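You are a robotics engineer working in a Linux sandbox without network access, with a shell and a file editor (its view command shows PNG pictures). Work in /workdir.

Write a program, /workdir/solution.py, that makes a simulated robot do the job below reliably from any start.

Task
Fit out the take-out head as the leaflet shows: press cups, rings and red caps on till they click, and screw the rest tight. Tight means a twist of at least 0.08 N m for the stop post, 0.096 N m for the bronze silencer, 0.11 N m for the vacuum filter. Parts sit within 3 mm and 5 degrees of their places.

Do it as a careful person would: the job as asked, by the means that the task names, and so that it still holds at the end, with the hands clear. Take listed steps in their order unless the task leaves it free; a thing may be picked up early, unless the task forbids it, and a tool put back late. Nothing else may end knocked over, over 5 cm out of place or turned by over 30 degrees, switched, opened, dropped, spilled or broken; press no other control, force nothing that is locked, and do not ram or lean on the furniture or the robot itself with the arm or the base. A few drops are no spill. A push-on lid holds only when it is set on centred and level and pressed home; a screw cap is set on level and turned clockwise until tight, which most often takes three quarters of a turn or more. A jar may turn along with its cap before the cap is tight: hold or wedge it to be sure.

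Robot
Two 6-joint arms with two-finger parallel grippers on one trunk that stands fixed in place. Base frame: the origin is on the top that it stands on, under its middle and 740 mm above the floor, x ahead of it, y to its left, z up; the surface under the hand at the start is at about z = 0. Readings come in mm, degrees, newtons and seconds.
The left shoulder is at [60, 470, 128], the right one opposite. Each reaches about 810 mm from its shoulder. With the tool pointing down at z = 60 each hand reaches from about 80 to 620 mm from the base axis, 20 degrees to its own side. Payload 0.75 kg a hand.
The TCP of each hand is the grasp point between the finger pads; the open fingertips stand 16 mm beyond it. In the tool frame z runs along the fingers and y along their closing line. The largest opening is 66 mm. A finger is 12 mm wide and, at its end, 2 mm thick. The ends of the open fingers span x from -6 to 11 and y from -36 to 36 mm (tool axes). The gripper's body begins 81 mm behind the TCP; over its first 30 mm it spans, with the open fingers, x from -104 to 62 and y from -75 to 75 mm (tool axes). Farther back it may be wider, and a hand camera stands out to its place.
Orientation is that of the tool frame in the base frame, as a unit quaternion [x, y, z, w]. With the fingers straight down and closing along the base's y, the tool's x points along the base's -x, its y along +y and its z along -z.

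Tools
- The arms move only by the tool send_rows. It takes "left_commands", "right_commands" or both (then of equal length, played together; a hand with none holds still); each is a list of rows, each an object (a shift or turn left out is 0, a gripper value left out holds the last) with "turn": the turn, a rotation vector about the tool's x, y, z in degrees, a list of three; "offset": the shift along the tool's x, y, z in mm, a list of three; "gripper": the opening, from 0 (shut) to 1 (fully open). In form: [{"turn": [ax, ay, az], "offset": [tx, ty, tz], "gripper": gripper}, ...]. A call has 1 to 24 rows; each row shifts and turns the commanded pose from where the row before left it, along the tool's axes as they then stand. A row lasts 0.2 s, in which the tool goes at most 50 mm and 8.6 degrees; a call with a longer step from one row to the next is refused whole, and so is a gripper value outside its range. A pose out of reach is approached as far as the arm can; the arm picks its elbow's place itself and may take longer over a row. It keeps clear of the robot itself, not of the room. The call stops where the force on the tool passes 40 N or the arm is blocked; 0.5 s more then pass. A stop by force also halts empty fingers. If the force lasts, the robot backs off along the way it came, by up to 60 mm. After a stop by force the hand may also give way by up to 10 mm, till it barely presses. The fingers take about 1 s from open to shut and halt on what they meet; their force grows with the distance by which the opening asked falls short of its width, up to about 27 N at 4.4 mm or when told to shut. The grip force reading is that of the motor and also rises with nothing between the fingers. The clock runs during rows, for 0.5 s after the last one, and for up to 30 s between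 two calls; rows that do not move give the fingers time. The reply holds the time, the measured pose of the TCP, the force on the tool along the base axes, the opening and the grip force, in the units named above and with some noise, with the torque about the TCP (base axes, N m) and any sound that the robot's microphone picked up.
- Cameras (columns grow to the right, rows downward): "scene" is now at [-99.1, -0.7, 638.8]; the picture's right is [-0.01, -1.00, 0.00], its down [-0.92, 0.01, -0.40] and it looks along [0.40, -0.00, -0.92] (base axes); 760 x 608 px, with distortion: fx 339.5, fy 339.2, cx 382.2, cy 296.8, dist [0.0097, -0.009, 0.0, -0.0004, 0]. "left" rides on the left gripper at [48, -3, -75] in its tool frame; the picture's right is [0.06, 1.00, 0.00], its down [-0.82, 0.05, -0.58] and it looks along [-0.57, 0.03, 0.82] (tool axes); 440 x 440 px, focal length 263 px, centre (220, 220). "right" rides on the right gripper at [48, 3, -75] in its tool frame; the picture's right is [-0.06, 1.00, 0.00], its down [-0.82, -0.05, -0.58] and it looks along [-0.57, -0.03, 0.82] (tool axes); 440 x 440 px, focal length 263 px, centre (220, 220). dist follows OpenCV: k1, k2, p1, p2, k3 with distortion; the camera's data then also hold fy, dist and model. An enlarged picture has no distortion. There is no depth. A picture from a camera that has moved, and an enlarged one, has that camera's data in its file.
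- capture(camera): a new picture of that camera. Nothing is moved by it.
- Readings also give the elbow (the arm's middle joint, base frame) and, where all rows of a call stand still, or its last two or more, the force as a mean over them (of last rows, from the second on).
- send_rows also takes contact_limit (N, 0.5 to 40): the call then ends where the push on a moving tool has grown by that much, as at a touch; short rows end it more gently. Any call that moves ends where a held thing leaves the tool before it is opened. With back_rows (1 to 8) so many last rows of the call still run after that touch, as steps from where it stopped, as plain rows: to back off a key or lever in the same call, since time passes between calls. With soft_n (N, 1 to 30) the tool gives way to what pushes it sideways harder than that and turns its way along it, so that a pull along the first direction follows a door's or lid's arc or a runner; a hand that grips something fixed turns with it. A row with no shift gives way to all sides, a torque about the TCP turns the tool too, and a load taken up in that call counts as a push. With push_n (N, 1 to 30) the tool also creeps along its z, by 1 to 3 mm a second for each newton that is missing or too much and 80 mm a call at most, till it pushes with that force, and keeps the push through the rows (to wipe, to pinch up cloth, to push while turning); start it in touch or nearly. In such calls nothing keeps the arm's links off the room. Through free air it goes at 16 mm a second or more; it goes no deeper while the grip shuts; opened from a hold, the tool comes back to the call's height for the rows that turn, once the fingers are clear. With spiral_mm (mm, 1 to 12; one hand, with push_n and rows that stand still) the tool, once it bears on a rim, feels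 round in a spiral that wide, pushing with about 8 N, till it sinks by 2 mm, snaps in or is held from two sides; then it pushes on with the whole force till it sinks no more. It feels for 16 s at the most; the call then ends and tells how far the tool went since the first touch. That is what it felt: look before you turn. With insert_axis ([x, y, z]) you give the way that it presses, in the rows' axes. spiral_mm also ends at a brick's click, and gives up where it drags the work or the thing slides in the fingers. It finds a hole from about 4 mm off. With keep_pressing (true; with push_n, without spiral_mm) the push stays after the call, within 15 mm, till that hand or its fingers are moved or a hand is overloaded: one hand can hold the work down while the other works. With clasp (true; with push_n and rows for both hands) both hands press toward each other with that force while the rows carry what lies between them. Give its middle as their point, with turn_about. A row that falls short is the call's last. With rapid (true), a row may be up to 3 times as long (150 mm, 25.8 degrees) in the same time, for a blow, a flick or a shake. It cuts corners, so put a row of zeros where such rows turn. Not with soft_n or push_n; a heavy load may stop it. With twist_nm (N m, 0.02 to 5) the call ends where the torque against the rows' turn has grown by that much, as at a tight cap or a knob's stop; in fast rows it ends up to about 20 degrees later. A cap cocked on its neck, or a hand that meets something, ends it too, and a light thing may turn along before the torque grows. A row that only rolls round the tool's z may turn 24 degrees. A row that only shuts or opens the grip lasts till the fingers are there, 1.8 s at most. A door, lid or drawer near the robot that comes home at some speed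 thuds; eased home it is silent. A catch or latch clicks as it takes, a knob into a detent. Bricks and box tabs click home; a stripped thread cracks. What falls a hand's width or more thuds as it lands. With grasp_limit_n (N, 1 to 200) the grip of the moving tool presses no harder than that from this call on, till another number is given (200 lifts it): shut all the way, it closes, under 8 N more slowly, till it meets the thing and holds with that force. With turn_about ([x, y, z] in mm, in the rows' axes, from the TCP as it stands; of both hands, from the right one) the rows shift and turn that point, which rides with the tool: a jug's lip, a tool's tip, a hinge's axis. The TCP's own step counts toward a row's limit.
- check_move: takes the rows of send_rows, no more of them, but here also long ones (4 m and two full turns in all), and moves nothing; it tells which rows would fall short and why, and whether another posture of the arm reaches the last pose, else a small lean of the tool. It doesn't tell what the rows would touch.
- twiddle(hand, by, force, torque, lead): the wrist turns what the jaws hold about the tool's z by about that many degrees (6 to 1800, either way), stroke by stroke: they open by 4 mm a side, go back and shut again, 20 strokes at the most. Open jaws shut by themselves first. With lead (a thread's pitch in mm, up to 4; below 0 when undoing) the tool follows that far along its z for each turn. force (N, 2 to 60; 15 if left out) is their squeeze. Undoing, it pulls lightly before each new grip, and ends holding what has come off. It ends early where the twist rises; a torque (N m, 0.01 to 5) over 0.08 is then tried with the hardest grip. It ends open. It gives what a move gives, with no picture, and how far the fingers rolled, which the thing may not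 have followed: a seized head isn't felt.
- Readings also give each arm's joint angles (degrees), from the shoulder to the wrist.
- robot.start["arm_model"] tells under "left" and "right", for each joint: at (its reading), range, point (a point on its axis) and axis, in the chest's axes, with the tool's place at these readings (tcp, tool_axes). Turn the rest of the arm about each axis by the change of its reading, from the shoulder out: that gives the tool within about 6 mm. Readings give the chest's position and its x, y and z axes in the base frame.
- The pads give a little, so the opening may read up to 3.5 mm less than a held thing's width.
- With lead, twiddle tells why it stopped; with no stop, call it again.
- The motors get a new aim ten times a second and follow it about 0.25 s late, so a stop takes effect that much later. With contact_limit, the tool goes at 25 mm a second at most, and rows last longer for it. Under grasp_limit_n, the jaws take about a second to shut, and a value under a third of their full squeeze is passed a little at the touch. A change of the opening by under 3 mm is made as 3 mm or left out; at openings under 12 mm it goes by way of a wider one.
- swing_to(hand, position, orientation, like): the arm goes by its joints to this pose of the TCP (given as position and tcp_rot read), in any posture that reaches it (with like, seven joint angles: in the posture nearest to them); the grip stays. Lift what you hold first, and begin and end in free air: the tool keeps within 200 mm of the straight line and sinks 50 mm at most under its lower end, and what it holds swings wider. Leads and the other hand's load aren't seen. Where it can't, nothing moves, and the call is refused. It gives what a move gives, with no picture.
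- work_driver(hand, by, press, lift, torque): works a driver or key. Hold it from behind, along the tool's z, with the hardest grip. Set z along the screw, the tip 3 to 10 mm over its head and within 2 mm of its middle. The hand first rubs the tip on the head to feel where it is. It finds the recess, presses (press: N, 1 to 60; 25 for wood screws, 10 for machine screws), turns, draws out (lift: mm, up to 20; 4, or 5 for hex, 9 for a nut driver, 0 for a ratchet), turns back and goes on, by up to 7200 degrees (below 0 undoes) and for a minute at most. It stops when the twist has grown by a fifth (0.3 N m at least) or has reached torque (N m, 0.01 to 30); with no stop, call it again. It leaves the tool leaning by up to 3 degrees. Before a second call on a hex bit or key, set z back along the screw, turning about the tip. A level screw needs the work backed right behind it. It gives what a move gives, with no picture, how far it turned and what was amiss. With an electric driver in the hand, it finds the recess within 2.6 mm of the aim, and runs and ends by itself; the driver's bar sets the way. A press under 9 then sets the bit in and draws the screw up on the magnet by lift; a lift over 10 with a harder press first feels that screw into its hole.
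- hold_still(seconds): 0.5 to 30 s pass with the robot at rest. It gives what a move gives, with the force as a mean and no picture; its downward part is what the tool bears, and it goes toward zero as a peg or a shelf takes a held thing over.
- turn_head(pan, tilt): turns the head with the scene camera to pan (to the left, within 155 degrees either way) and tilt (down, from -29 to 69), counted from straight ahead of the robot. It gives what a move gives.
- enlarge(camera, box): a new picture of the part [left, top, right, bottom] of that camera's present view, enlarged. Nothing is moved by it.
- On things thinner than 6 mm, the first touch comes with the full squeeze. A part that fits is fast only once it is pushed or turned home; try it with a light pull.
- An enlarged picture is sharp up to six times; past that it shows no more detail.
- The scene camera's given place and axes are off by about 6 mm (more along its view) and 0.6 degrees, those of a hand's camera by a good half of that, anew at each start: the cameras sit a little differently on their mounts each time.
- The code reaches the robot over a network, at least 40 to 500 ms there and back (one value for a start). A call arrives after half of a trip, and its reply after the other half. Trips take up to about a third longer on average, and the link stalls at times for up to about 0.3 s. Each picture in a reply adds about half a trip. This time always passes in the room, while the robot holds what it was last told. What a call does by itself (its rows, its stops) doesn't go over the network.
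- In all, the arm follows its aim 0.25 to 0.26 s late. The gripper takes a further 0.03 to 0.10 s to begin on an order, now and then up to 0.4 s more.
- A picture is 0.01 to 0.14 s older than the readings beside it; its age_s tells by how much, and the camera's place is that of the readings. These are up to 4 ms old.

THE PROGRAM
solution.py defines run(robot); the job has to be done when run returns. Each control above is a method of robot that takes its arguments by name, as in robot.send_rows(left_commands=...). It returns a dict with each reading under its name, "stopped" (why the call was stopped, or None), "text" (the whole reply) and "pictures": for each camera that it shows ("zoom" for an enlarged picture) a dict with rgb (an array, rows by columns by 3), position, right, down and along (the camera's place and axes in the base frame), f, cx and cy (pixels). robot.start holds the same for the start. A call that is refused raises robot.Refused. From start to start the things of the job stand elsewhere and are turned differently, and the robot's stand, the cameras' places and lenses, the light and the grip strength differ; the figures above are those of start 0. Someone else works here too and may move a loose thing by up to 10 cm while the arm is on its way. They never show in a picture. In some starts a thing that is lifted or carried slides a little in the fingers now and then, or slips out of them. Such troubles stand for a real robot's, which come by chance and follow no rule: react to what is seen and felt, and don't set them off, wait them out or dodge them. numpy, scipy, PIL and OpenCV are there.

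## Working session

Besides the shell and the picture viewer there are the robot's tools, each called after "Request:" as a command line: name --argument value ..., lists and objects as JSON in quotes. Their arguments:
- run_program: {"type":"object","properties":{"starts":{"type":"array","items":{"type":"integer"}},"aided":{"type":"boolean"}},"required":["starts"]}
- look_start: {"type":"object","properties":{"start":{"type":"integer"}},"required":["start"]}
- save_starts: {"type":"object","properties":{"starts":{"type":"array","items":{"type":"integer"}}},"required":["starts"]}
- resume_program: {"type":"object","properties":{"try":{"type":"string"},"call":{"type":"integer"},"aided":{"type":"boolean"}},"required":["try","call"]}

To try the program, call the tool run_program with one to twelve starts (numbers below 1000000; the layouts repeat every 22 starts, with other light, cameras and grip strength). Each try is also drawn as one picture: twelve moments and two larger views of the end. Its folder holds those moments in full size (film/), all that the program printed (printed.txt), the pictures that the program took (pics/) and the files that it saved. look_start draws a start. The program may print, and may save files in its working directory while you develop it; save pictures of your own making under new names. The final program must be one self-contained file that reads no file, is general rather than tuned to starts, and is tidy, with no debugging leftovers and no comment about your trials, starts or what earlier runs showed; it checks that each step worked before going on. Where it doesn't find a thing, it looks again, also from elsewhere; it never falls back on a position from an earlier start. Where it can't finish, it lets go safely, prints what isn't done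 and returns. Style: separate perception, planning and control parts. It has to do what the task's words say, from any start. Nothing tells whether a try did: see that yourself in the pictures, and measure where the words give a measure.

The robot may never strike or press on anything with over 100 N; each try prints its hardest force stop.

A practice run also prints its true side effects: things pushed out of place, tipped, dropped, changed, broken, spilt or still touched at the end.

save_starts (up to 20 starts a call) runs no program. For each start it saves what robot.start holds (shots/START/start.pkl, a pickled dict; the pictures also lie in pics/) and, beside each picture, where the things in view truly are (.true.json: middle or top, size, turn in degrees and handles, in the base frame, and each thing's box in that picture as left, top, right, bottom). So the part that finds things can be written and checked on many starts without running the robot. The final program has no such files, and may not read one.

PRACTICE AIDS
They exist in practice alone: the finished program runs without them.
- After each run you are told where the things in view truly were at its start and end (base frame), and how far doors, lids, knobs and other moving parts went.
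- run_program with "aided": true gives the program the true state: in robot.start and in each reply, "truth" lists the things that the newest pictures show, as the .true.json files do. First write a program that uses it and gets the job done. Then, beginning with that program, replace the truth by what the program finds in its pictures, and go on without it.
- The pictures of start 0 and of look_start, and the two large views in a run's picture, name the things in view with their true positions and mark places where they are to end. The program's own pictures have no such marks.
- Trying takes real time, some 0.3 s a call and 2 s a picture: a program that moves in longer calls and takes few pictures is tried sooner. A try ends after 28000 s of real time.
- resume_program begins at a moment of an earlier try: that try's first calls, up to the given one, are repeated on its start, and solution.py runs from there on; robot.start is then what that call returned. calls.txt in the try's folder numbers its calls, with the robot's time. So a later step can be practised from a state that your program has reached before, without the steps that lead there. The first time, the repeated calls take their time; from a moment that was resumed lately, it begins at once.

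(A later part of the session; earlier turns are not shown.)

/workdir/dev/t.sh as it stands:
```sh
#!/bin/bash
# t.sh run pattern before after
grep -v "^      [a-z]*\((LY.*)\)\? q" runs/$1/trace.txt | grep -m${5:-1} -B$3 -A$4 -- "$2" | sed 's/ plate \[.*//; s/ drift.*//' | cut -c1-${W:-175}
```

```bash
cd /workdir; cat src/f_arm.py; sed -n 1,332p src/b_things.py
```

```text
# ======================================================================================================
# Control
# ======================================================================================================

class Arm:
    """Moves one arm. Its joints are soft and stick, so their aims lead the wanted angles by a modelled lag."""
    FULL_OPENING = 66
    IDLE_TWIST = 0.045                                                  # N m read while a part still runs freely
    EASING = (1.15, 1, 0.7, 0.45, 0.25, 0.12, 0.04, 0)
    RUN_UP = np.array([0.4, -0.6, 0, 0.8, 0.5, 1.0])                    # so that each joint arrives from one side
    SOFTNESS = np.degrees([0, 1 / 125, 0.7 / 190, 0, 0, 0])             # of the joints that push, for each N m
    SLACK = np.array([0, 0.7, 0.35, 0, 0, 0])                           # by this the push goes before the arm rises

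    def __init__(self, robot, side, calibration):
        self.robot, self.side, self.calibration, self.chain = robot, side, calibration, calibration.chains[side]
        self.held, self.shut, self.clicked, self.pops = None, False, False, 0
        self.note(robot.start)
        self.aim, self.headings = self.angles.copy(), np.ones(6)
        self.drift, self.resting_lag = np.zeros(6), np.zeros(6)

    def note(self, reply):
        tool = frame_of(Rotation.from_quat(reply[self.side + '_tcp_rot']).as_matrix(), reply[self.side + '_position'])
        self.angles = self.chain.inverse(tool, np.array(reply[self.side + '_joint angles'])[Chain.JOINTS])
        self.opening, self.twist = reply[self.side + '_grip_width'], reply[self.side + '_ft_torque'][2]
        self.text, self.stopped = reply['text'], reply['stopped']
        sounds = [line for line in self.text.split('\n') if line.startswith('heard')]
        self.clicked |= any('snap' in sound or 'click' in sound for sound in sounds)
        self.pops += any('pop' in sound for sound in sounds)

    @property
    def tool(self):
        return self.chain.forward(self.angles + self.calibration.offsets(self.side))

    @property
    def stance(self):
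        return stance_of(self.chain, self.tool)

    @property
    def shape(self):
        return hand_shape(self.opening, self.held)

    @property
    def holds(self):
        return self.held is not None and self.opening > 0.8 * self.held.kind.solid.radius

    def height_over(self, goal):
        return self.tool[2, 3] - goal[2, 3]

    def path_through(self, tools):
        """The joint readings at which the tool truly has these frames."""
        offsets, path = self.calibration.offsets(self.side), [self.angles]
        for tool in tools:
            path.append(self.chain.inverse(tool, path[-1] + offsets) - offsets)
        return path[1:]

    def lag(self, angles, headings):
        """By how much the joints come to rest off their aims after moving these ways."""
        radius = distance_from(self.chain, self.chain.forward(angles)[:3, 3])
        return self.drift + np.where(
            headings > 0, [-0.1, -0.41 + 0.0012 * radius, -0.1, -0.24, -0.3, -0.2],
            [0.06, min(2.3, 0.12 + 0.0048 * radius), 0.87 + 0.0017 * max(0, radius - 400), 0.22, 0.28, 0.07])

    def rows_to(self, aims, longest=45, sharpest=8):
        rows, start = [], self.chain.forward(self.aim)
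        for end in map(self.chain.forward, aims):
            whole = step_of(inv(start) @ end)
            count = max(1, int(np.ceil(max(norm(whole[:3]) / longest, norm(whole[3:]) / sharpest))))
            poses = [between(start, end, index / count) for index in range(count + 1)]
            steps = [step_of(inv(before) @ after) for before, after in zip(poses, poses[1:])]
            rows += [{'offset': step[:3].tolist(), 'turn': step[3:].tolist()} for step in steps]
            start = end
        return rows

    def send(self, rows, aim, may_stop=False, **options):
        """Plays rows that lead to this aim."""
        for first in range(0, len(rows), 24):
            self.note(self.robot.send_rows(**{self.side + '_commands': rows[first:first + 24]}, **options))
            if self.stopped or 'out of reach' in self.text:
                self.aim, self.drift = self.angles.copy(), np.zeros(6)
                if may_stop:
                    return
                reason = self.stopped or 'out of reach'
                if not self.stopped:
                    self.back_off()
                raise Mishap(f'the {self.side} arm was stopped: {reason}')
        self.aim = aim

    def back_off(self):
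        """Draws the hand back along its fingers, and makes its aim the pose where it then is."""
        reply = self.robot.send_rows(**{self.side + '_commands': [{'offset': [0, 0, -10]}] * 5})
        self.note(reply)
        self.aim = self.angles.copy()
        self.robot.swing_to(hand=self.side, position=reply[self.side + '_position'],
                            orientation=reply[self.side + '_tcp_rot'], like=reply[self.side + '_joint angles'])

    def can_descend(self, tool, margin):
        """Whether the arm can come straight down to this frame, and stray by the margin on the way."""
        stance = stance_of(self.chain, tool)
        high = np.r_[stance[:2], max(stance[2], TRAVEL_HEIGHT), stance[3:]]
        inward = [np.r_[CORRIDOR, azimuth, 200, 0, 0, 0] for azimuth in (self.stance[1], stance[1])]
        strays = [frame((margin * x, margin * y, z)) @ tool
                  for z in (35, 0) for x, y in ((1, 0), (0, 1), (-1, 0), (0, -1))]
        tools = [*tools_at(self.chain, [*inward, levelled(high, 0), high]), *strays]
        path, offsets = np.array(self.path_through(tools)), self.calibration.offsets(self.side)
        if (any(norm((self.chain.forward(angles + offsets) - goal)[:3, 3]) > 1 for angles, goal in zip(path, tools))
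                or (path < self.chain.limits[:, 0] + 1).any() or (path > self.chain.limits[:, 1] - 1).any()
                or abs(path[:, 3]).max() > 100 or path[:, 4].min() < 8):
            return False
        rising = [angles - self.lag(angles, -np.ones(6)) for angles in path[-4:]]
        rows = self.rows_to([*path, *rising], longest=900, sharpest=60)
        return 'fall short' not in self.robot.check_move(**{self.side + '_commands': rows[:24]})['text']

    def follow(self, path):
        aims, before = [], self.angles
        for angles in path:
            headings = np.where(abs(angles - before) > 0.02, np.sign(angles - before), self.headings)
            if not aims and (headings != self.headings)[1:3].any():
                aims.append(self.aim + 0.85 * (self.lag(before, self.headings) - self.lag(before, headings)))
            aims.append(angles - self.lag(angles, headings))
            self.headings, before = headings, angles
        self.send(self.rows_to(aims), aims[-1])

    def glide(self, stances):
        self.follow(self.path_through(tools_at(self.chain, stances)))

    def shift_to(self, goal, step):
        start = self.tool
        count = max(1, int(np.ceil(norm(goal[:3, 3] - start[:3, 3]) / step)))
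        self.follow(self.path_through([between(start, goal, (index + 1) / count) for index in range(count)]))

    def rise_to(self, height):
        """Goes straight up, slowly at first."""
        start = self.tool
        way = height - start[2, 3]
        if way > 3:
            heights = [share for share in (3, 6, 10, 15, 22, 32, 45, 65, 90) if share < way - 2] + [way]
            self.follow(self.path_through([raised(start, share) for share in heights]))

    def settle(self, goal, tolerance, rise=20, tries=6):
        """Comes down on the goal again and again, learning the aims' drift, till it arrives closely enough."""
        end, high = self.path_through([goal, raised(goal, rise)])
        drifts = []
        for _ in range(tries):
            if self.height_over(goal) < rise - 5:
                self.shift_to(raised(goal, 0.6 * rise), 4)
            self.follow([end + (high - end + self.RUN_UP) * share for share in self.EASING])
            miss = self.tool[:3, 3] - goal[:3, 3]
            if norm(miss) > 20:
                self.drift = np.zeros(6)
                raise Mishap(f'something holds the {self.side} arm back')
            drifts.append(self.drift + self.angles - self.aim - self.lag(end, self.headings))
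            self.drift = np.mean(drifts[-2:], 0)
            if norm(miss[:2]) < tolerance and abs(miss[2]) < 1 + tolerance:
                break
        self.resting_lag = self.angles - self.aim
        if norm(miss) > 3 + tolerance:
            raise Mishap(f'the {self.side} arm does not get to its goal')

    def bear(self, goal, sink=0.0, force=0.0):
        """After settling, goes on down over the goal by a step from where the tool is, and pushes with a force."""
        angles, = self.path_through([raised(goal, self.height_over(goal) - sink)])
        torques = -np.degrees(self.chain.solve(angles)[1][2]) / 1000 * force
        aim = angles - self.resting_lag + self.SOFTNESS * torques
        self.send(self.rows_to([aim], 10), aim, may_stop=True)

    def ease(self):
        """Takes the push off and leaves the tool where it is."""
        aim = self.angles - self.resting_lag - self.SLACK
        self.send(self.rows_to([aim], 10), aim, may_stop=True)

    def roll(self, angle, **options):
        """Turns clockwise as seen from above, by the last joint alone."""
        count = int(np.ceil(abs(angle) / 20))
        sense = -np.sign(self.chain.solve(self.angles)[1][5, 5])
        self.headings[5] = sense * np.sign(angle)
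        self.send([{'turn': [0, 0, float(angle / count)]}] * count, self.aim + np.eye(6)[5] * sense * angle,
                  may_stop=True, **options)

    def grip(self, opening):
        self.shut = opening == 0
        self.send([{'gripper': float(min(opening / self.FULL_OPENING, 1))}], self.aim, may_stop=True)


# ======================================================================================================
# The things of the job
# ======================================================================================================

def ramp(value, low, high):
    return np.clip((value - low) / (high - low), 0, 1)


# Each colour tells from 0 to 1 how well a tone fits it. A tone is log(r / g), log(b / g) and brightness.

def green(red, blue, light):
    return (ramp(-(red + blue) / 2, 0.06, 0.11) * ramp(-red, 0.02, 0.08) * ramp(blue, -0.55, -0.4)
            * ramp(-blue, -0.04, 0.03) * ramp(light, 15, 28))


def pale(red, blue, light):
    return ramp(abs(red + blue) / 2, 0.13, 0.08) * ramp(abs(red - blue), 0.35, 0.25) * ramp(light, 55, 80)


def dark(red, blue, light):
    """Black that mirrors the table looks like the table in deep shadow, so both count half."""
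    greenness = -(red + blue) / 2
    dim = ramp(light, 85, 62) * ramp(greenness * light, 13, 8)
    neutral = ramp(light, 140, 60) * ramp(greenness, 0.19, 0.13)
    return ramp(np.hypot(red, blue), 0.5, 0.3) * np.maximum(0.45 * dim, neutral)


def grey(red, blue, light):
    return ramp(abs(red + blue) / 2, 0.15, 0.09) * ramp(abs(red - blue), 0.4, 0.3)


def cup_blue(red, blue, light):
    return ramp(blue - red, 0.55, 0.85) * ramp(blue, 0.2, 0.35)


def cap_red(red, blue, light):
    return ramp(red, 0.5, 0.7) * ramp(blue, -0.5, -0.35)


def mirroring_red(red, blue, light):
    return ramp(red, 0.1, 0.6) * ramp(blue, -0.5, -0.35)


def brass(red, blue, light):
    return ramp(-blue, 0.33, 0.5) * ramp(red, -0.05, 0.08)


def bronze(red, blue, light):
    return brass(red, blue, light) * ramp(-blue, 1.4, 1.15)


def yellow(red, blue, light):
    return ramp(-blue, 0.85, 1.15) * ramp(red, -0.05, 0.08)


def dark_or_brass(red, blue, light):
    return np.maximum(dark(red, blue, light), brass(red, blue, light))


def mirroring_brass(red, blue, light):
    return ramp(-blue, 0.35, 0.5) * ramp(red - blue, 0.25, 0.4)


@dataclass
class Edges:
    """Points on a body's outline with their outward normals, and the colours expected on either side."""
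    points: np.ndarray
    normals: np.ndarray
    inside: object = None
    outside: object = None

    def where(self, keep):
        return Edges(self.points[keep], self.normals[keep], self.inside, self.outside)


def edges_along(points, tangents, outwards, eye, inside=None, outside=None):
    normals = unit(np.cross(tangents, eye - points))
    return Edges(points, normals * np.sign((normals * outwards).sum(1))[:, None], inside, outside)


class Solid:
    """A body turned about z, given by (radius, height) pairs from its foot up.

    Creases are circles that show on it. The foot is a height and the colour below it, None if that is
    no use for finding it. The bore is the radius and height of a hole through it. Where both ends have
    much the same shape, the foot is known by a dark groove at some height or by a socket in it.
    """

    def __init__(self, profile, colour=None, creases=(), foot=(-1, None), bore=None, groove=None, socket=False):
        self.profile, self.colour = np.array(profile, float), colour
        self.creases, self.foot, self.bore, self.groove, self.socket = creases, foot, bore, groove, socket
        self.radius, self.height = self.profile.max(0)
        self.levels = np.union1d(self.profile[:, 1], np.linspace(self.profile[0, 1], self.height, 30))

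    def radius_at(self, heights):
        return np.interp(heights, self.profile[:, 1], self.profile[:, 0], left=-9, right=-9)

    def hides(self, points, eye, margin, or_behind=False):
        """Whether the body, grown by the margin, lies on the way from each point to the eye."""
        rays = eye - points
        at_levels = (self.levels - points[:, 2:]) / np.where(abs(rays[:, 2:]) < 1e-6, 1e-6, rays[:, 2:])
        nearest = -(points[:, :2] * rays[:, :2]).sum(1) / np.maximum((rays[:, :2] ** 2).sum(1), 1e-6)
        shares = np.c_[at_levels, nearest]
        radii = np.c_[np.tile(self.radius_at(self.levels), (len(points), 1)),
                      self.radius_at(points[:, 2] + nearest * rays[:, 2])]
        hit = np.hypot(points[:, :1] + shares * rays[:, :1], points[:, 1:2] + shares * rays[:, 1:2]) < radii + margin
        return (hit if or_behind else hit & (shares > 2e-3)).any(1)

    @staticmethod
    def circle(radius, height, spacing):
        angles = np.linspace(0, 2 * np.pi, max(12, int(2 * np.pi * radius / spacing)), endpoint=False)
        outwards = np.c_[np.cos(angles), np.sin(angles), 0 * angles]
        return outwards * radius + (0, 0, height), np.cross((0, 0, 1), outwards), outwards

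    def silhouette(self, eye, spacing):
        pieces = []
        for radius, height in self.profile:
            points, tangents, _ = self.circle(radius, height, spacing)
            pieces.append((points, tangents, points - (0, 0, (self.height + self.profile[0, 1]) / 2)))
        for (low_r, low_z), (high_r, high_z) in zip(self.profile, self.profile[1:]):
            if high_z - low_z < 0.8:
                continue
            cosine = (low_r - (low_r - high_r) / (high_z - low_z) * (eye[2] - low_z)) / max(norm(eye[:2]), 1e-6)
            count = max(1, int((high_z - low_z) / spacing))
            for side in (1, -1) if abs(cosine) < 1 else ():
                angle = np.arctan2(eye[1], eye[0]) + side * np.arccos(cosine)
                outward = np.array([np.cos(angle), np.sin(angle), 0])
                along = outward * (high_r - low_r) + (0, 0, high_z - low_z)
                points = outward * low_r + (0, 0, low_z) + np.outer((np.arange(count) + 0.5) / count, along)
                pieces.append((points, np.tile(along, (count, 1)), np.tile(outward, (count, 1))))
        edges = edges_along(*map(np.vstack, zip(*pieces)), eye, self.colour)
        return edges.where(~self.hides(edges.points, eye, -0.04, or_behind=True))

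    def outline(self, eye, spacing):
        """All edges that show from the eye's place."""
        silhouette = self.silhouette(eye, spacing)
        low = (silhouette.points[:, 2] < self.foot[0]) & (eye[2] > 0 or self.foot[1] is not None)
        found = [silhouette.where(~low)]
        if self.foot[1]:
            found.append(Edges(silhouette.points[low], silhouette.normals[low], self.foot[1]))
        for crease in self.creases:
            edges = edges_along(*self.circle(*crease, spacing), eye)
            found.append(edges.where(~self.hides(edges.points, eye, -0.3)))
        if self.bore and abs(eye[2] - self.height / 2) > self.height + 0.6 * norm(eye[:2]):
            radius, top = self.bore
            mouth = top if eye[2] > 0 else 0
            for height in (0, top):
                edges = edges_along(*self.circle(radius, height, spacing), eye)
                crossing = edges.points + (eye - edges.points) * (mouth - height) / (eye[2] - height)
                found.append(edges.where(norm(crossing[:, :2], axis=1) < radius + 0.01))
        return found

    def hull(self):
        return np.vstack([self.circle(radius, height, 4)[0] for radius, height in self.profile])

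    def turned(self, angle):
        """The step that turns the body about y through its middle."""
        return frame((0, 0, self.height / 2), (0, angle, 0)) @ frame((0, 0, -self.height / 2))


@dataclass(eq=False)
class Kind:
    name: str
    solid: Solid
    mark: object        # the colour by which it is found
    pin: Solid          # what it goes on
    seat: float         # height of its foot when it is home
    entry: float        # how far above its seat it first meets its pin
    hold: float         # height of the fingertips above its foot in a grasp
    twist: float = 0.0  # N m that make it tight; 0 for a part that is pressed on
    squash: float = 1.0  # its width in a full grip as a share of its free width


PLATE_TOP, PLATE_BOTTOM, PLATE_HALF = 32.0, 20.0, np.array([55.6, 139.45])

CUP = Kind('suction cup', Solid([(8.5, 0), (8.5, 11), (10.5, 13.5), (7.5, 16), (10.5, 18.5), (7.5, 20), (11, 25)],
                                cup_blue, [(11, 25)]),
           cup_blue, Solid([(4, 39), (4, 48), (2.7, 50)], brass), seat=39, entry=11, hold=7.5, squash=0.7)
RING = Kind('centring ring', Solid([(19.5, 0), (19.5, 35.5), (19, 36)],
                                   pale, foot=(7, None), bore=(14.3, 33), groove=6),
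            pale, Solid([(14, 32), (14, 37.7), (12.7, 39)]), seat=32, entry=7, hold=17)
CAP = Kind('blanking cap', Solid([(7.5, 0), (7.5, 7), (7.75, 7.3), (7.75, 17), (7.5, 17.3), (7.5, 19), (6.5, 20)],
                                 mirroring_red, [(6.5, 20)], socket=True),
           cap_red, Solid([(3, 32), (3, 41), (1.7, 43)]), seat=32, entry=11, hold=8)
SILENCER = Kind('bronze silencer', Solid([(11, 0), (11, 7.5), (10.5, 7.8), (10.5, 21.7), (8, 35.8), (6, 38)],
                                         brass, [(6, 38), (8, 35.8), (10.5, 7.7)], foot=(8, mirroring_brass)),
                bronze, Solid([(4, 32), (4, 38), (3, 40)], brass), seat=32, entry=8, hold=13, twist=0.096)
FILTER = Kind('vacuum filter', Solid([(15, 0), (15.2, 9.5), (14.5, 10), (14.5, 36), (12, 40)],
                                     brass, [(12, 40), (14.6, 10)], foot=(10.5, dark_or_brass)),
              yellow, Solid([(6, 32), (6, 38), (5, 40)], brass), seat=32, entry=8, hold=14, twist=0.11)
POST = Kind('stop post', Solid([(9.5, 0), (9.5, 19), (9.75, 19.3), (9.75, 38), (9.5, 38.3), (9.5, 40), (8, 42)],
                               dark, [(8, 42), (9.5, 40)], socket=True),
            dark, Solid([(3, 32), (3, 38), (2, 40)]), seat=32, entry=8, hold=13, twist=0.08)
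KINDS = (CUP, RING, CAP, SILENCER, FILTER, POST)


@dataclass(eq=False)
class Site:
    """A place on the plate, in the plate's frame: x toward the row of pins, y along the rows."""
    kind: Kind
    x: float
    y: float
    filled: bool = False
    done: bool = False

    @property
    def base(self):
        return np.array([self.x, self.y, 0.0])

    @property
    def seat(self):
        return frame((self.x, self.y, self.kind.seat))


def leaflet_sites():
    """The places in the order of the leaflet's steps."""
    return ([Site(kind, -28, y) for kind in (CUP, RING) for y in (-102, -34, 34, 102)]
            + [Site(CAP, 36, -22), Site(CAP, 36, 22), Site(SILENCER, 36, -72), Site(FILTER, 36, 70),
               Site(POST, 36, -124), Site(POST, 36, 124)])


@dataclass(eq=False)
class Part:
    """A loose part; its frame has the origin in its foot and z along its axis."""
    kind: Kind
    pose: np.ndarray
    quality: float = 1.0

    @property
    def middle(self):
        return carry(self.pose, (0, 0, self.kind.solid.height / 2))

    @property
    def upright(self):
        return self.pose[2, 2] > 0.9

    @property
    def lying(self):
        return abs(self.pose[2, 2]) < 0.7


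LEAFLET_HALF, LEAFLET_TOP, LEAFLET_DEPTH = 210, np.array([142, 0, 265]), 193
POLE_FOOT = Solid([(48.5, 0), (48.5, 55)], grey)
POLE_BLOCKS, POLE_RADIUS = ((50, 68), (36, 112)), 16   # radius and top of each block
POLE_ENDS = np.array([(0, 0, 105), (-110, 0, 600.0)])


def box_points(xs, ys, zs):
    return np.stack(np.meshgrid(xs, ys, zs), -1).reshape(-1, 3).astype(float)


def uncovered(sites):
    """All sites but those of cups that have their rings round them."""
    ringed = {site.y for site in sites if site.kind is RING and site.filled}
    return [site for site in sites if not (site.kind is CUP and site.y in ringed)]


def plate_solids(sites):
    """The pins and fitted parts that show on the plate, each with its place."""
    return [(site.kind.solid, site.seat[:3, 3]) if site.filled else (site.kind.pin, site.base)
            for site in uncovered(sites)]


def plate_outline(sites, eye, spacing):
    solids = plate_solids(sites)
    rim = []
    for axis, side in ((0, 1), (0, -1), (1, 1), (1, -1)):
        outward, along, length = np.eye(3)[axis] * side, np.eye(3)[1 - axis], PLATE_HALF[1 - axis] - 4
        if eye @ outward < PLATE_HALF[axis] - 3:
            middle = outward * PLATE_HALF[axis] + (0, 0, PLATE_TOP)
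            points = middle + np.outer(np.arange(-length, length, 2 * spacing), along)
            rim.append(edges_along(points, along, outward, eye, grey, green))
    groups = [(None, edges) for edges in rim]
    for index, (solid, place) in enumerate(solids):
        for edges in solid.outline(eye - place, spacing):
            edges.points = edges.points + place
            groups.append((index, edges.where(edges.points[:, 2] > place[2] + solid.profile[0, 1] + 0.5)))
    points = np.vstack([edges.points for _, edges in groups])
    owners = np.concatenate([np.full(len(edges.points), -1 if owner is None else owner) for owner, edges in groups])
    hidden = np.zeros(len(points), bool)
    for index, (solid, place) in enumerate(solids):
        near = (owners != index) & (norm((points - place)[:, :2], axis=1) < solid.radius + 2 * solid.height)
        hidden[near] |= solid.hides(points[near] - place, eye - place, 1.0)
    cuts = np.cumsum([len(edges.points) for _, edges in groups])[:-1]
    return [edges.where(~gone) for (_, edges), gone in zip(groups, np.split(hidden, cuts))]


def finger_outline(opening, eye):
    """The edges of both fingers that stand out in a hand camera's picture, in the tool frame."""
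    found = []
    for side in (1, -1):
        near, far, outer, near_root, far_root = (np.array([x, side * (opening / 2 + y), z]) for x, y, z in (
            (8.5, -0.1, 14.85), (-1.25, -0.1, 14.9), (8.5, 1.35, 14.85), (14.2, 15.7, -15), (-12.35, 3.1, -15)))
        lines = (near, far, -side, 6), (outer, near_root, side, 16), (far, far_root, -side, 16)
        for start, end, outward, count in lines:
            points = start + np.outer(np.linspace(0.15, 0.85, count), end - start)
            found.append(edges_along(points, end - start, np.array([0, outward, 0]), eye, dark))
    return found


def finger_hulls(opening):
    """Convex point sets in the tool frame that cover what the fingers hide from the hand's camera."""
    blade = [(9.5, -0.8, 16), (9.5, 2.5, 16), (-2.5, -0.8, 16), (-2.5, 2.5, 16), (-25, 5, -45), (22, 32, -45),
             (-25, 60, -45), (18, 4, -45), (-32, 6, -66), (18, 40, -60)]
    root = [(19, 14, -24), (19, 40, -30), (19, 60, -45), (-25, 6, -45), (-32, 6, -66), (18, 40, -60)]
    return [(np.array(points) + (0, opening / 2, 0)) * (1, side, 1) for points in (blade, root) for side in (1, -1)]


def plate_marks(sites, inset):
    """Points of the plate and of the table round it, with the colour that each should show and a weight."""
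    def rim(grown, height):
        x, y = PLATE_HALF + grown
        return np.vstack([box_points((-x, x), np.linspace(-y, y, 12), height),
                          box_points(np.linspace(-x, x, 6), (-y, y), height)])

    marks = [(rim(-inset, PLATE_TOP), grey, 1), (rim(inset, PLATE_TOP - 5), green, 1)]
    coloured = [(solid, place) for solid, place in plate_solids(sites) if solid.colour not in (None, pale)]
    return marks + [(solid.circle(0.6 * solid.radius, solid.height - 3, 9)[0] + place, solid.colour, 1 / len(coloured))
                    for solid, place in coloured]


def leaflet_marks():
    """The same for the leaflet, whose frame lies in the middle of its front edge with x pointing behind it."""
    up, ends = unit(LEAFLET_TOP), np.array([-LEAFLET_HALF, LEAFLET_HALF])
    edge, slope = box_points(0, np.linspace(*ends, 24), 0), np.outer(np.linspace(15, 280, 8), up)

    def sides(share):
        return np.vstack([slope + (0, end * share, 0) for end in ends])

    return [(edge + 8 * up, pale, 2), (edge - (10, 0, 0), green, 2), (sides(0.96), pale, 1), (sides(1.05), green, 1)]
```

```bash
cd /workdir; for s in 665 668 669; do echo == $s; grep -n "Setback" runs/037_start$s/trace.txt; done; W=200 dev/t.sh 037_start665 "Setback" 25 25
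```

```text
== 665
299:PRINT Setback: there is no clear way for a hand
== 668
363:PRINT Setback: the centring ring does not get to where it is needed
634:PRINT Setback: something holds the right arm back
== 669
442:PRINT Setback: the right arm was stopped: stopped in row 9 (right hand): the held thing left the tool; the commanded pose is now the measured one
   #358 reachable right roll 0 lean 0 place None clr 15.6 cost -12.0 rank 0
   #358 plan_route n 15 clr 36 to [519.  76. 135.   0.   0.  10.]
   #360 settle miss [ 0.86 -2.26 -2.05]
   #362 sight_held True foot [-2.72  0.18 31.19] pivot 10.5 sup 1.00 len 147 m 234 w 1.00 step [-0.  0. -0.  0. -0. -0.]
   #362 sight_plate right True sup 0.97 len 257 m 357 w 1.00 step [-0.37  0.16  0.31  0.17 -0.08 -0.08]
   #367 settle miss [ 0.   -0.25 -0.68]
   #368 sight_held True foot [-2.75  0.18 31.19] pivot 10.6 sup 1.00 len 147 m 236 w 1.00 step [-0.    0.    0.01 -0.    0.01  0.  ]
   #369 bear {'sink': 5.0} [-0.09 -0.58 28.37] F [-4.5, -15.3, -2.6] w 36.9
   #370 bear {'sink': 5.0} [ 0.4  -0.09 26.27] F [-1.7, -4.6, 2.1] w 36.9
   #371 bear {'sink': 5.0} [ 0.79  0.7  24.78] F [1.1, 6.5, 6.0] w 36.9
   #372 bear {'sink': 5.0} [ 1.6   0.39 22.38] F [1.2, 6.5, 5.1] w 36.9
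   #373 bear {'sink': 5.0} [ 1.19 -0.25 18.97] F [1.1, 7.1, 5.0] w 36.9
   #374 bear {'sink': 5.0} [ 1.89  0.45 17.28] F [-1.5, -1.7, 2.2] w 36.9
   #375 bear {'sink': 5.0} [ 1.88  0.44 16.18] F [0.6, 1.8, 3.8] w 36.9
   #376 bear {'sink': 5.0} [ 1.78  0.01 13.37] F [-0.1, -0.7, 3.3] w 36.9
   #377 bear {'sink': 2.5} [ 1.88  0.21 12.97] F [1.1, 5.4, 5.7] w 36.9
   #378 bear {'sink': 1.0, 'force': 2.0} [ 1.67 -0.12  9.65] F [-1.1, -6.6, 1.2] w 36.9
   #379 bear {'sink': 1.0, 'force': 4.0} [ 0.45 -0.27  5.84] F [3.8, 13.2, 7.7] w 36.9
   #380 bear {'sink': 1.0, 'force': 6.0} [-0.36 -0.01  1.62] F [-2.2, -6.4, 11.1] w 36.9
      >> #381 ['heard: snap']
   #381 bear {'sink': 1.0, 'force': 8.0} [-0.57  0.38  0.46] F [2.5, 23.5, 20.2] w 36.9
   #386 sight_plate right True sup 0.98 len 425 m 570 w 1.00 step [-0.14 -0.03  0.33 -0.02 -0.13 -0.01]
   #386 sight_fitted gap 0.41 best 0.99
#387 fit =========== centring ring (-28, 102) t=647
#387 pick ring(LY -0.0) q1.00 [205.  102.7  19. ]
PRINT Setback: there is no clear way for a hand
   #387 plan_route n 21 clr 57 to [230.   0. 230.   0.   0.   0.]
   #391 sight_plate scene True sup 0.99 len 730 m 1090 w 1.00 step [ 0.09  0.12  0.65 -0.12  0.45  0.1 ]
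   #391 survey
#392 fit =========== centring ring (-28, 102) t=656
#392 pick ring q1.00 [ 186.9 -257.9   18. ]
   #392 reachable right roll 0 lean 0 place None clr 55.5 cost -0.7 rank 0
   #393 plan_route n 10 clr 83 to [248.  59. 135.   0.  -0.  -0.]
   #395 settle miss [-2.14 -0.14  3.1 ]
   #396 sight_around ring q1.00 [ 186.2 -257.6   18.4] moved [-0.77  0.26  0.46] n=7
   #399 settle miss [ 0.81 -0.15 -0.57]
   #400 sight_again ring q1.00 [ 185.7 -257.2   18.1] sup 1.00 len 133 m 215 w 1.00 step [-0.39  0.48 -0.29  0.2  -0.12 -0.  ]
   #402 pick right w 37.8 held [ 0.73  0.   31.82] pivot 1
#403 set_down right for left
   #403 reachable right roll 45 lean 0 place [120.  60.   0.] clr 14.7 cost -28.2 rank 0
   #403 plan_route n 13 clr 35 to [534.  84. 135.  45.   0.   1.]
   #405 settle miss [ 0.25 -0.55 -4.39]
   #406 sight_held True foot [ 0.65  0.3  31.99] pivot 1.0 sup 1.00 len 137 m 223 w 1.00 step [-0.    0.01 -0.    0.02  0.01  0.  ]
   #407 settle miss [ 1.57 -0.96  0.5 ]
   #408 bear {'sink': 2.5} [ 1.57 -1.09  1.37] F [-1.6, -7.9, 3.0] w 37.8
   #409 bear {'sink': 2.5} [ 1.47 -1.29  1.37] F [-0.9, -8.4, 6.3] w 37.8
   #412 set_down ring q1.00 [120.  60.  18.]
#413 pick ring q1.00 [120.  60.  18.]
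   #413 plan_route n 23 clr 30 to [230.   0. 230.   0.   0.   0.]
   #415 reachable left roll 30 lean 0 place None clr 17.3 cost -9.2 rank 0
   #416 plan_route n 19 clr 49 to [415. -82. 135.  30.   0.  -0.]
```

```bash
cd /workdir; grep -n " pick ring\|survey\|ring(LY" runs/037_start665/trace.txt | cut -c1-150 | head -50; echo; grep -n "ring" runs/037_start665/printed.txt | head; ls runs/037_start665
```

```text
3:   #5 survey plate [193.76 -13.88 -25.74] leaflet [350. 100.  -6.]
47:   #50 survey plate [193.16 -10.15 -24.86] leaflet [344. 100.  -4.]
201:#246 pick ring q1.00 [ 118.6 -255.9   18.2]
233:#294 pick ring q1.00 [ 305.3 -223.6   18. ]
266:#344 pick ring q1.00 [ 153.5 -362.6   18.2]
298:#387 pick ring(LY -0.0) q1.00 [205.  102.7  19. ]
302:   #391 survey plate [192.85  -9.93 -24.9 ] leaflet [344. 100.  -4.]
311:#392 pick ring q1.00 [ 186.9 -257.9   18. ]
328:#413 pick ring q1.00 [120.  60.  18.]

calls.txt
film
film.png
log.pkl
pics
printed.txt
solution.py
trace.txt
```

```bash
cd /workdir; grep -n " pick \|set_down\|Setback\|fit ===" runs/037_start668/trace.txt | cut -c1-150 | sed -n 1,140p
```

```text
62:#51 fit =========== suction cup (-28, -102) t=90
63:#51 pick cup q1.00 [291.5 264.   12.6]
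72:   #62 pick left w 11.7 held [ 1.2   0.   21.32] pivot 0
89:#85 fit =========== suction cup (-28, -34) t=146
90:#85 pick cup q1.00 [120.2 308.   12.8]
97:   #96 pick left w 12.0 held [ 0.27 -0.   21.48] pivot 1
114:#121 fit =========== suction cup (-28, 34) t=204
115:#121 pick cup q1.00 [369.  301.5  12.8]
122:   #130 pick left w 12.2 held [ 0.52 -0.   23.61] pivot -0
143:#163 fit =========== suction cup (-28, 102) t=271
144:#163 pick cup q1.00 [213.7 456.5  12.4]
151:   #176 pick left w 12.0 held [ 0.99 -0.   23.31] pivot -0
174:#203 fit =========== centring ring (-28, -102) t=332
175:#203 pick ring q1.00 [ 180.5 -188.9   18.1]
183:   #215 pick right w 37.7 held [ 0.88  0.   30.66] pivot 1
207:#245 fit =========== centring ring (-28, -34) t=396
208:#245 pick ring q1.00 [ 240.2 -153.7   18.3]
215:   #256 pick right w 37.4 held [ 0.59  0.   32.59] pivot 1
240:#287 fit =========== centring ring (-28, 34) t=456
241:#287 pick ring q1.00 [ 180.6 -250.8   18.4]
248:   #300 pick right w 37.7 held [ 1.03 -0.   31.  ] pivot 1
249:#301 set_down right for left
258:   #311 set_down ring q1.00 [  72. -108.   18.]
259:#312 pick ring q1.00 [  72. -108.   18.]
266:   #320 pick right w 38.0 held [ 2.38  0.   33.45] pivot 0
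267:#321 set_down right for left
275:   #330 set_down ring q1.00 [  72. -108.   18.]
276:#331 pick ring q1.00 [  72. -108.   18.]
283:   #345 pick right w 37.7 held [-0.31  0.   30.27] pivot 0
284:#346 set_down right for left
292:   #355 set_down ring q1.00 [  72. -108.   18.]
293:#356 pick ring q1.00 [  72. -108.   18.]
300:   #366 pick right w 37.7 held [-0.56  0.   31.73] pivot 0
301:#367 set_down right for left
309:   #376 set_down ring q1.00 [  72. -108.   18.]
310:#377 pick ring q1.00 [  72. -108.   18.]
317:   #385 pick right w 37.7 held [ 1.6  0.  32.2] pivot 0
318:#386 set_down right for left
327:   #396 set_down ring q1.00 [  72. -108.   18.]
328:#397 pick ring q1.00 [  72. -108.   18.]
335:   #407 pick right w 37.7 held [-0.06  0.   31.78] pivot 1
336:#408 set_down right for left
344:   #417 set_down ring q1.00 [  72. -108.   18.]
345:#418 pick ring q1.00 [  72. -108.   18.]
352:   #430 pick right w 37.4 held [ 0.96  0.   31.74] pivot 0
353:#431 set_down right for left
362:   #441 set_down ring q1.00 [  72. -108.   18.]
363:PRINT Setback: the centring ring does not get to where it is needed
375:#446 fit =========== centring ring (-28, 34) t=712
376:#446 pick ring q1.00 [  74.6 -107.8   18. ]
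383:   #458 pick right w 37.4 held [ 1.01  0.   32.23] pivot 0
384:#459 set_down right for left
393:   #469 set_down ring q1.00 [  72. -108.   18.]
394:#470 pick ring q1.00 [  72. -108.   18.]
401:   #480 pick right w 37.2 held [ 1.06 -0.   32.41] pivot 0
402:#481 set_down right for left
410:   #490 set_down ring q1.00 [  72. -108.   18.]
411:#491 pick ring q1.00 [  72. -108.   18.]
418:   #501 pick right w 37.2 held [ 1.36 -0.   33.  ] pivot 0
419:#502 set_down right for left
427:   #511 set_down ring q1.00 [  72. -108.   18.]
428:#512 pick ring q1.00 [  72. -108.   18.]
435:   #522 pick right w 36.9 held [ 0.75 -0.   31.93] pivot 0
436:#523 set_down right for left
444:   #532 set_down ring q1.00 [  72. -108.   18.]
445:#533 pick ring q1.00 [  72. -108.   18.]
452:   #543 pick right w 36.9 held [ 0.68 -0.   31.99] pivot 0
453:#544 set_down right for left
462:   #554 set_down ring q1.00 [  72. -108.   18.]
463:#555 pick ring q1.00 [  72. -108.   18.]
470:   #565 pick right w 36.7 held [ 0.17  0.   33.25] pivot 0
471:#566 set_down right for left
480:   #576 set_down ring q1.00 [252.   0.  18.]
481:#577 pick ring q1.00 [252.   0.  18.]
489:   #587 pick left w 37.7 held [-0.46  0.   30.96] pivot 0
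514:#618 fit =========== centring ring (-28, 102) t=996
515:#618 pick ring q1.00 [ 172.6 -316.7   18.1]
523:   #632 pick right w 38.7 held [ 0.94  0.   32.61] pivot 0
524:#633 set_down right for left
532:   #644 set_down ring q1.00 [252.   0.  18.]
533:#645 pick ring q1.00 [252.   0.  18.]
541:   #657 pick left w 37.2 held [ 0.01  0.   32.23] pivot 0
565:#687 fit =========== blanking cap (36, -22) t=1119
566:#687 pick cap q1.00 [191.7 243.1  10. ]
573:   #696 pick left w 13.8 held [ 1.   -0.   22.54] pivot -0
593:#720 fit =========== blanking cap (36, 22) t=1164
594:#720 pick cap q1.00 [146.  251.1  10. ]
601:   #731 pick left w 13.8 held [ 0.79 -0.   20.81] pivot 0
619:#763 fit =========== bronze silencer (36, -72) t=1233
620:#763 pick silencer q0.98 [  9.9 -77.5  19. ]
630:   #784 pick right w 19.5 held [15.15  0.   23.56] pivot -40
631:#785 set_down right for right
634:PRINT Setback: something holds the right arm back
635:#789 set_down right for right
644:   #800 set_down silencer q1.00 [ 336. -420.   19.]
652:#805 fit =========== bronze silencer (36, -72) t=1306
653:#805 pick silencer q1.00 [ 338.8 -419.7   19. ]
662:   #818 pick right w 19.5 held [ 0.76 -0.   27.81] pivot 0
689:#860 fit =========== vacuum filter (36, 70) t=1422
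690:#860 pick filter q1.00 [ 70.8 271.   20.3]
700:   #873 pick left w 27.6 held [ 0.4  -0.   29.91] pivot 0
726:#906 fit =========== stop post (36, -124) t=1516
727:#906 pick post q1.00 [ 59.9 155.4  20.9]
734:   #919 pick left w 17.4 held [-1.29 -0.   26.83] pivot 0
735:#920 set_down left for right
744:   #930 set_down post q1.00 [252.   0.  21.]
745:#931 pick post q1.00 [252.   0.  21.]
753:   #944 pick right w 17.4 held [ 0.2  -0.   26.21] pivot 0
781:#986 fit =========== stop post (36, 124) t=1675
782:#986 pick post q1.00 [ 29.  210.5  21. ]
792:   #1001 pick left w 17.4 held [-0.29  0.   28.39] pivot 0
```

```bash
cd /workdir; sed -n 1,4p runs/037_start668/trace.txt | cut -c1-200; sed -n 249,262p runs/037_start668/trace.txt | cut -c1-200; sed -n 619,646p runs/037_start668/trace.txt | cut -c1-200; ls runs/037_start668/pics | head -5
```

```text
   #5 sight_pole sup 0.85 len 358 m 323 w 1.00 step [ 1.47 -1.28 -5.2  -0.12 -0.55 -0.01]
   #5 sight_plate scene True sup 1.00 len 440 m 614 w 1.00 step [ 4.82  1.9  -8.83  0.15 -0.36  0.  ] plate [182.15  59.75  -8.97] 
   #5 survey plate [182.15  59.75  -8.97] leaflet [302. -10.   0.]
      cup q1.00 [295.1 264.6  12.6]
#301 set_down right for left
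   #301 reachable right roll 0 lean 0 place [  72. -108.    0.] clr 13.8 cost -22.7 rank 0
   #301 plan_route n 7 clr 47 to [364.  88. 135.   0.   0.   1.]
   #303 settle miss [-1.4  -2.41 -3.39] drift [ 0.07 -0.42  0.55 -1.16 -0.41  0.7 ]
   #304 sight_held True foot [ 0.49 -0.08 31.87] pivot 1.3 sup 1.00 len 136 m 212 w 1.00 step [ 0.   -0.    0.   -0.01 -0.01  0.  ]
   #305 settle miss [ 0.9   0.38 -0.34] drift [ 0.11 -0.32  0.49 -1.54 -0.45  0.85]
   #306 bear {'sink': 2.5} [ 0.99 -0.33  2.1 ] F [-1.0, -0.9, 4.2] w 37.7
   #307 bear {'sink': 2.5} [1.18 0.17 1.17] F [-1.6, 0.9, 10.4] w 37.7
   #308 bear {'sink': 2.5} [1.17 0.17 0.95] F [0.3, 2.0, 14.1] w 37.7
   #311 set_down ring q1.00 [  72. -108.   18.]
#312 pick ring q1.00 [  72. -108.   18.]
   #312 reachable right roll 0 lean 0 place None clr 14.1 cost -0.2 rank 0
   #313 plan_route n 1 clr 47 to [363.  88. 135.   0.   0.   0.]
   #315 settle miss [-1.03 -0.39 -0.98] drift [ 0.2  -0.34  0.73 -1.4  -0.72  0.53]
#763 fit =========== bronze silencer (36, -72) t=1233
#763 pick silencer q0.98 [  9.9 -77.5  19. ]
   #763 plan_route n 17 clr 50 to [230.   0. 230.   0.   0.   0.]
   #771 reachable right roll -15 lean -40 place None clr 16.3 cost 9.5 rank 12
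   #772 plan_route n 22 clr 6 to [374.  98. 135. -16.   0. -40.]
   #774 settle miss [ 2.61  0.59 -1.85] drift [ 0.35 -0.31  1.26 -8.17  0.06  8.  ]
   #775 sight_around silencer q1.00 [ 10.  -74.8  19.4] moved [0.09 2.77 0.4 ] n=5
   #778 settle miss [-0.11  0.25  0.15] drift [-0.06 -0.18  1.09 -9.7   0.56  9.15]
   #779 sight_again silencer q1.00 [ 10.  -76.5  20.3] sup 0.98 len 144 m 193 w 1.00 step [ 0.09 -1.73  0.83 -0.02 -0.11 -0.  ]
   #781 settle miss [ 0.12  0.31 -0.27] drift [ -0.21  -0.12   1.06 -10.02   0.32   9.31]
   #782 sight_again silencer q1.00 [  9.4 -76.1  20.3] sup 0.97 len 142 m 192 w 1.00 step [-0.57  0.36  0.04  0.03 -0.06  0.  ]
   #784 pick right w 19.5 held [15.15  0.   23.56] pivot -40
#785 set_down right for right
   #785 reachable right roll -90 lean 0 place [ 336. -420.    0.] clr 36.6 cost -40.7 rank 0
   #785 plan_route n 30 clr -6 to [281.  11. 135. -91.   0. -40.]
PRINT Setback: something holds the right arm back
#789 set_down right for right
   #789 reachable right roll -90 lean 0 place [ 336. -420.    0.] clr 36.6 cost -40.7 rank 0
   #790 plan_route n 6 clr 68 to [281.  11. 135. -91.   0. -40.]
   #792 settle miss [ 3.91 -0.68 -1.72] drift [-0.7  -0.08  0.08 -0.21 -1.42  0.22]
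   #793 sight_held True foot [15.07 -0.13 23.75] pivot -39.8 sup 0.94 len 103 m 166 w 1.00 step [-0.01 -0.    0.   -0.   -0.01  0.  ]
   #794 settle miss [1.   0.38 0.83] drift [-0.67 -0.07 -0.12 -0.32 -1.26  0.43]
   #795 bear {'sink': 2.5} [-0.35 -0.64  3.42] F [0.9, 3.1, 3.8] w 19.5
   #796 bear {'sink': 2.5} [ 0.1  -0.35  1.11] F [0.4, 2.0, 5.5] w 19.5
   #797 bear {'sink': 2.5} [ 0.21 -0.55  0.92] F [-1.3, 4.0, 14.6] w 19.5
   #800 set_down silencer q1.00 [ 336. -420.   19.]
   #800 plan_route n 15 clr 74 to [230.   0. 230.   0.   0.   0.]
   #804 sight_plate scene True sup 0.96 len 880 m 1176 w 1.00 step [ 0.18  0.87  0.3  -0.07  0.48 -0.15] plate [177.51  59.45  -9.15] 
000_left.json
000_left.png
000_right.json
000_right.png
000_scene.json
```

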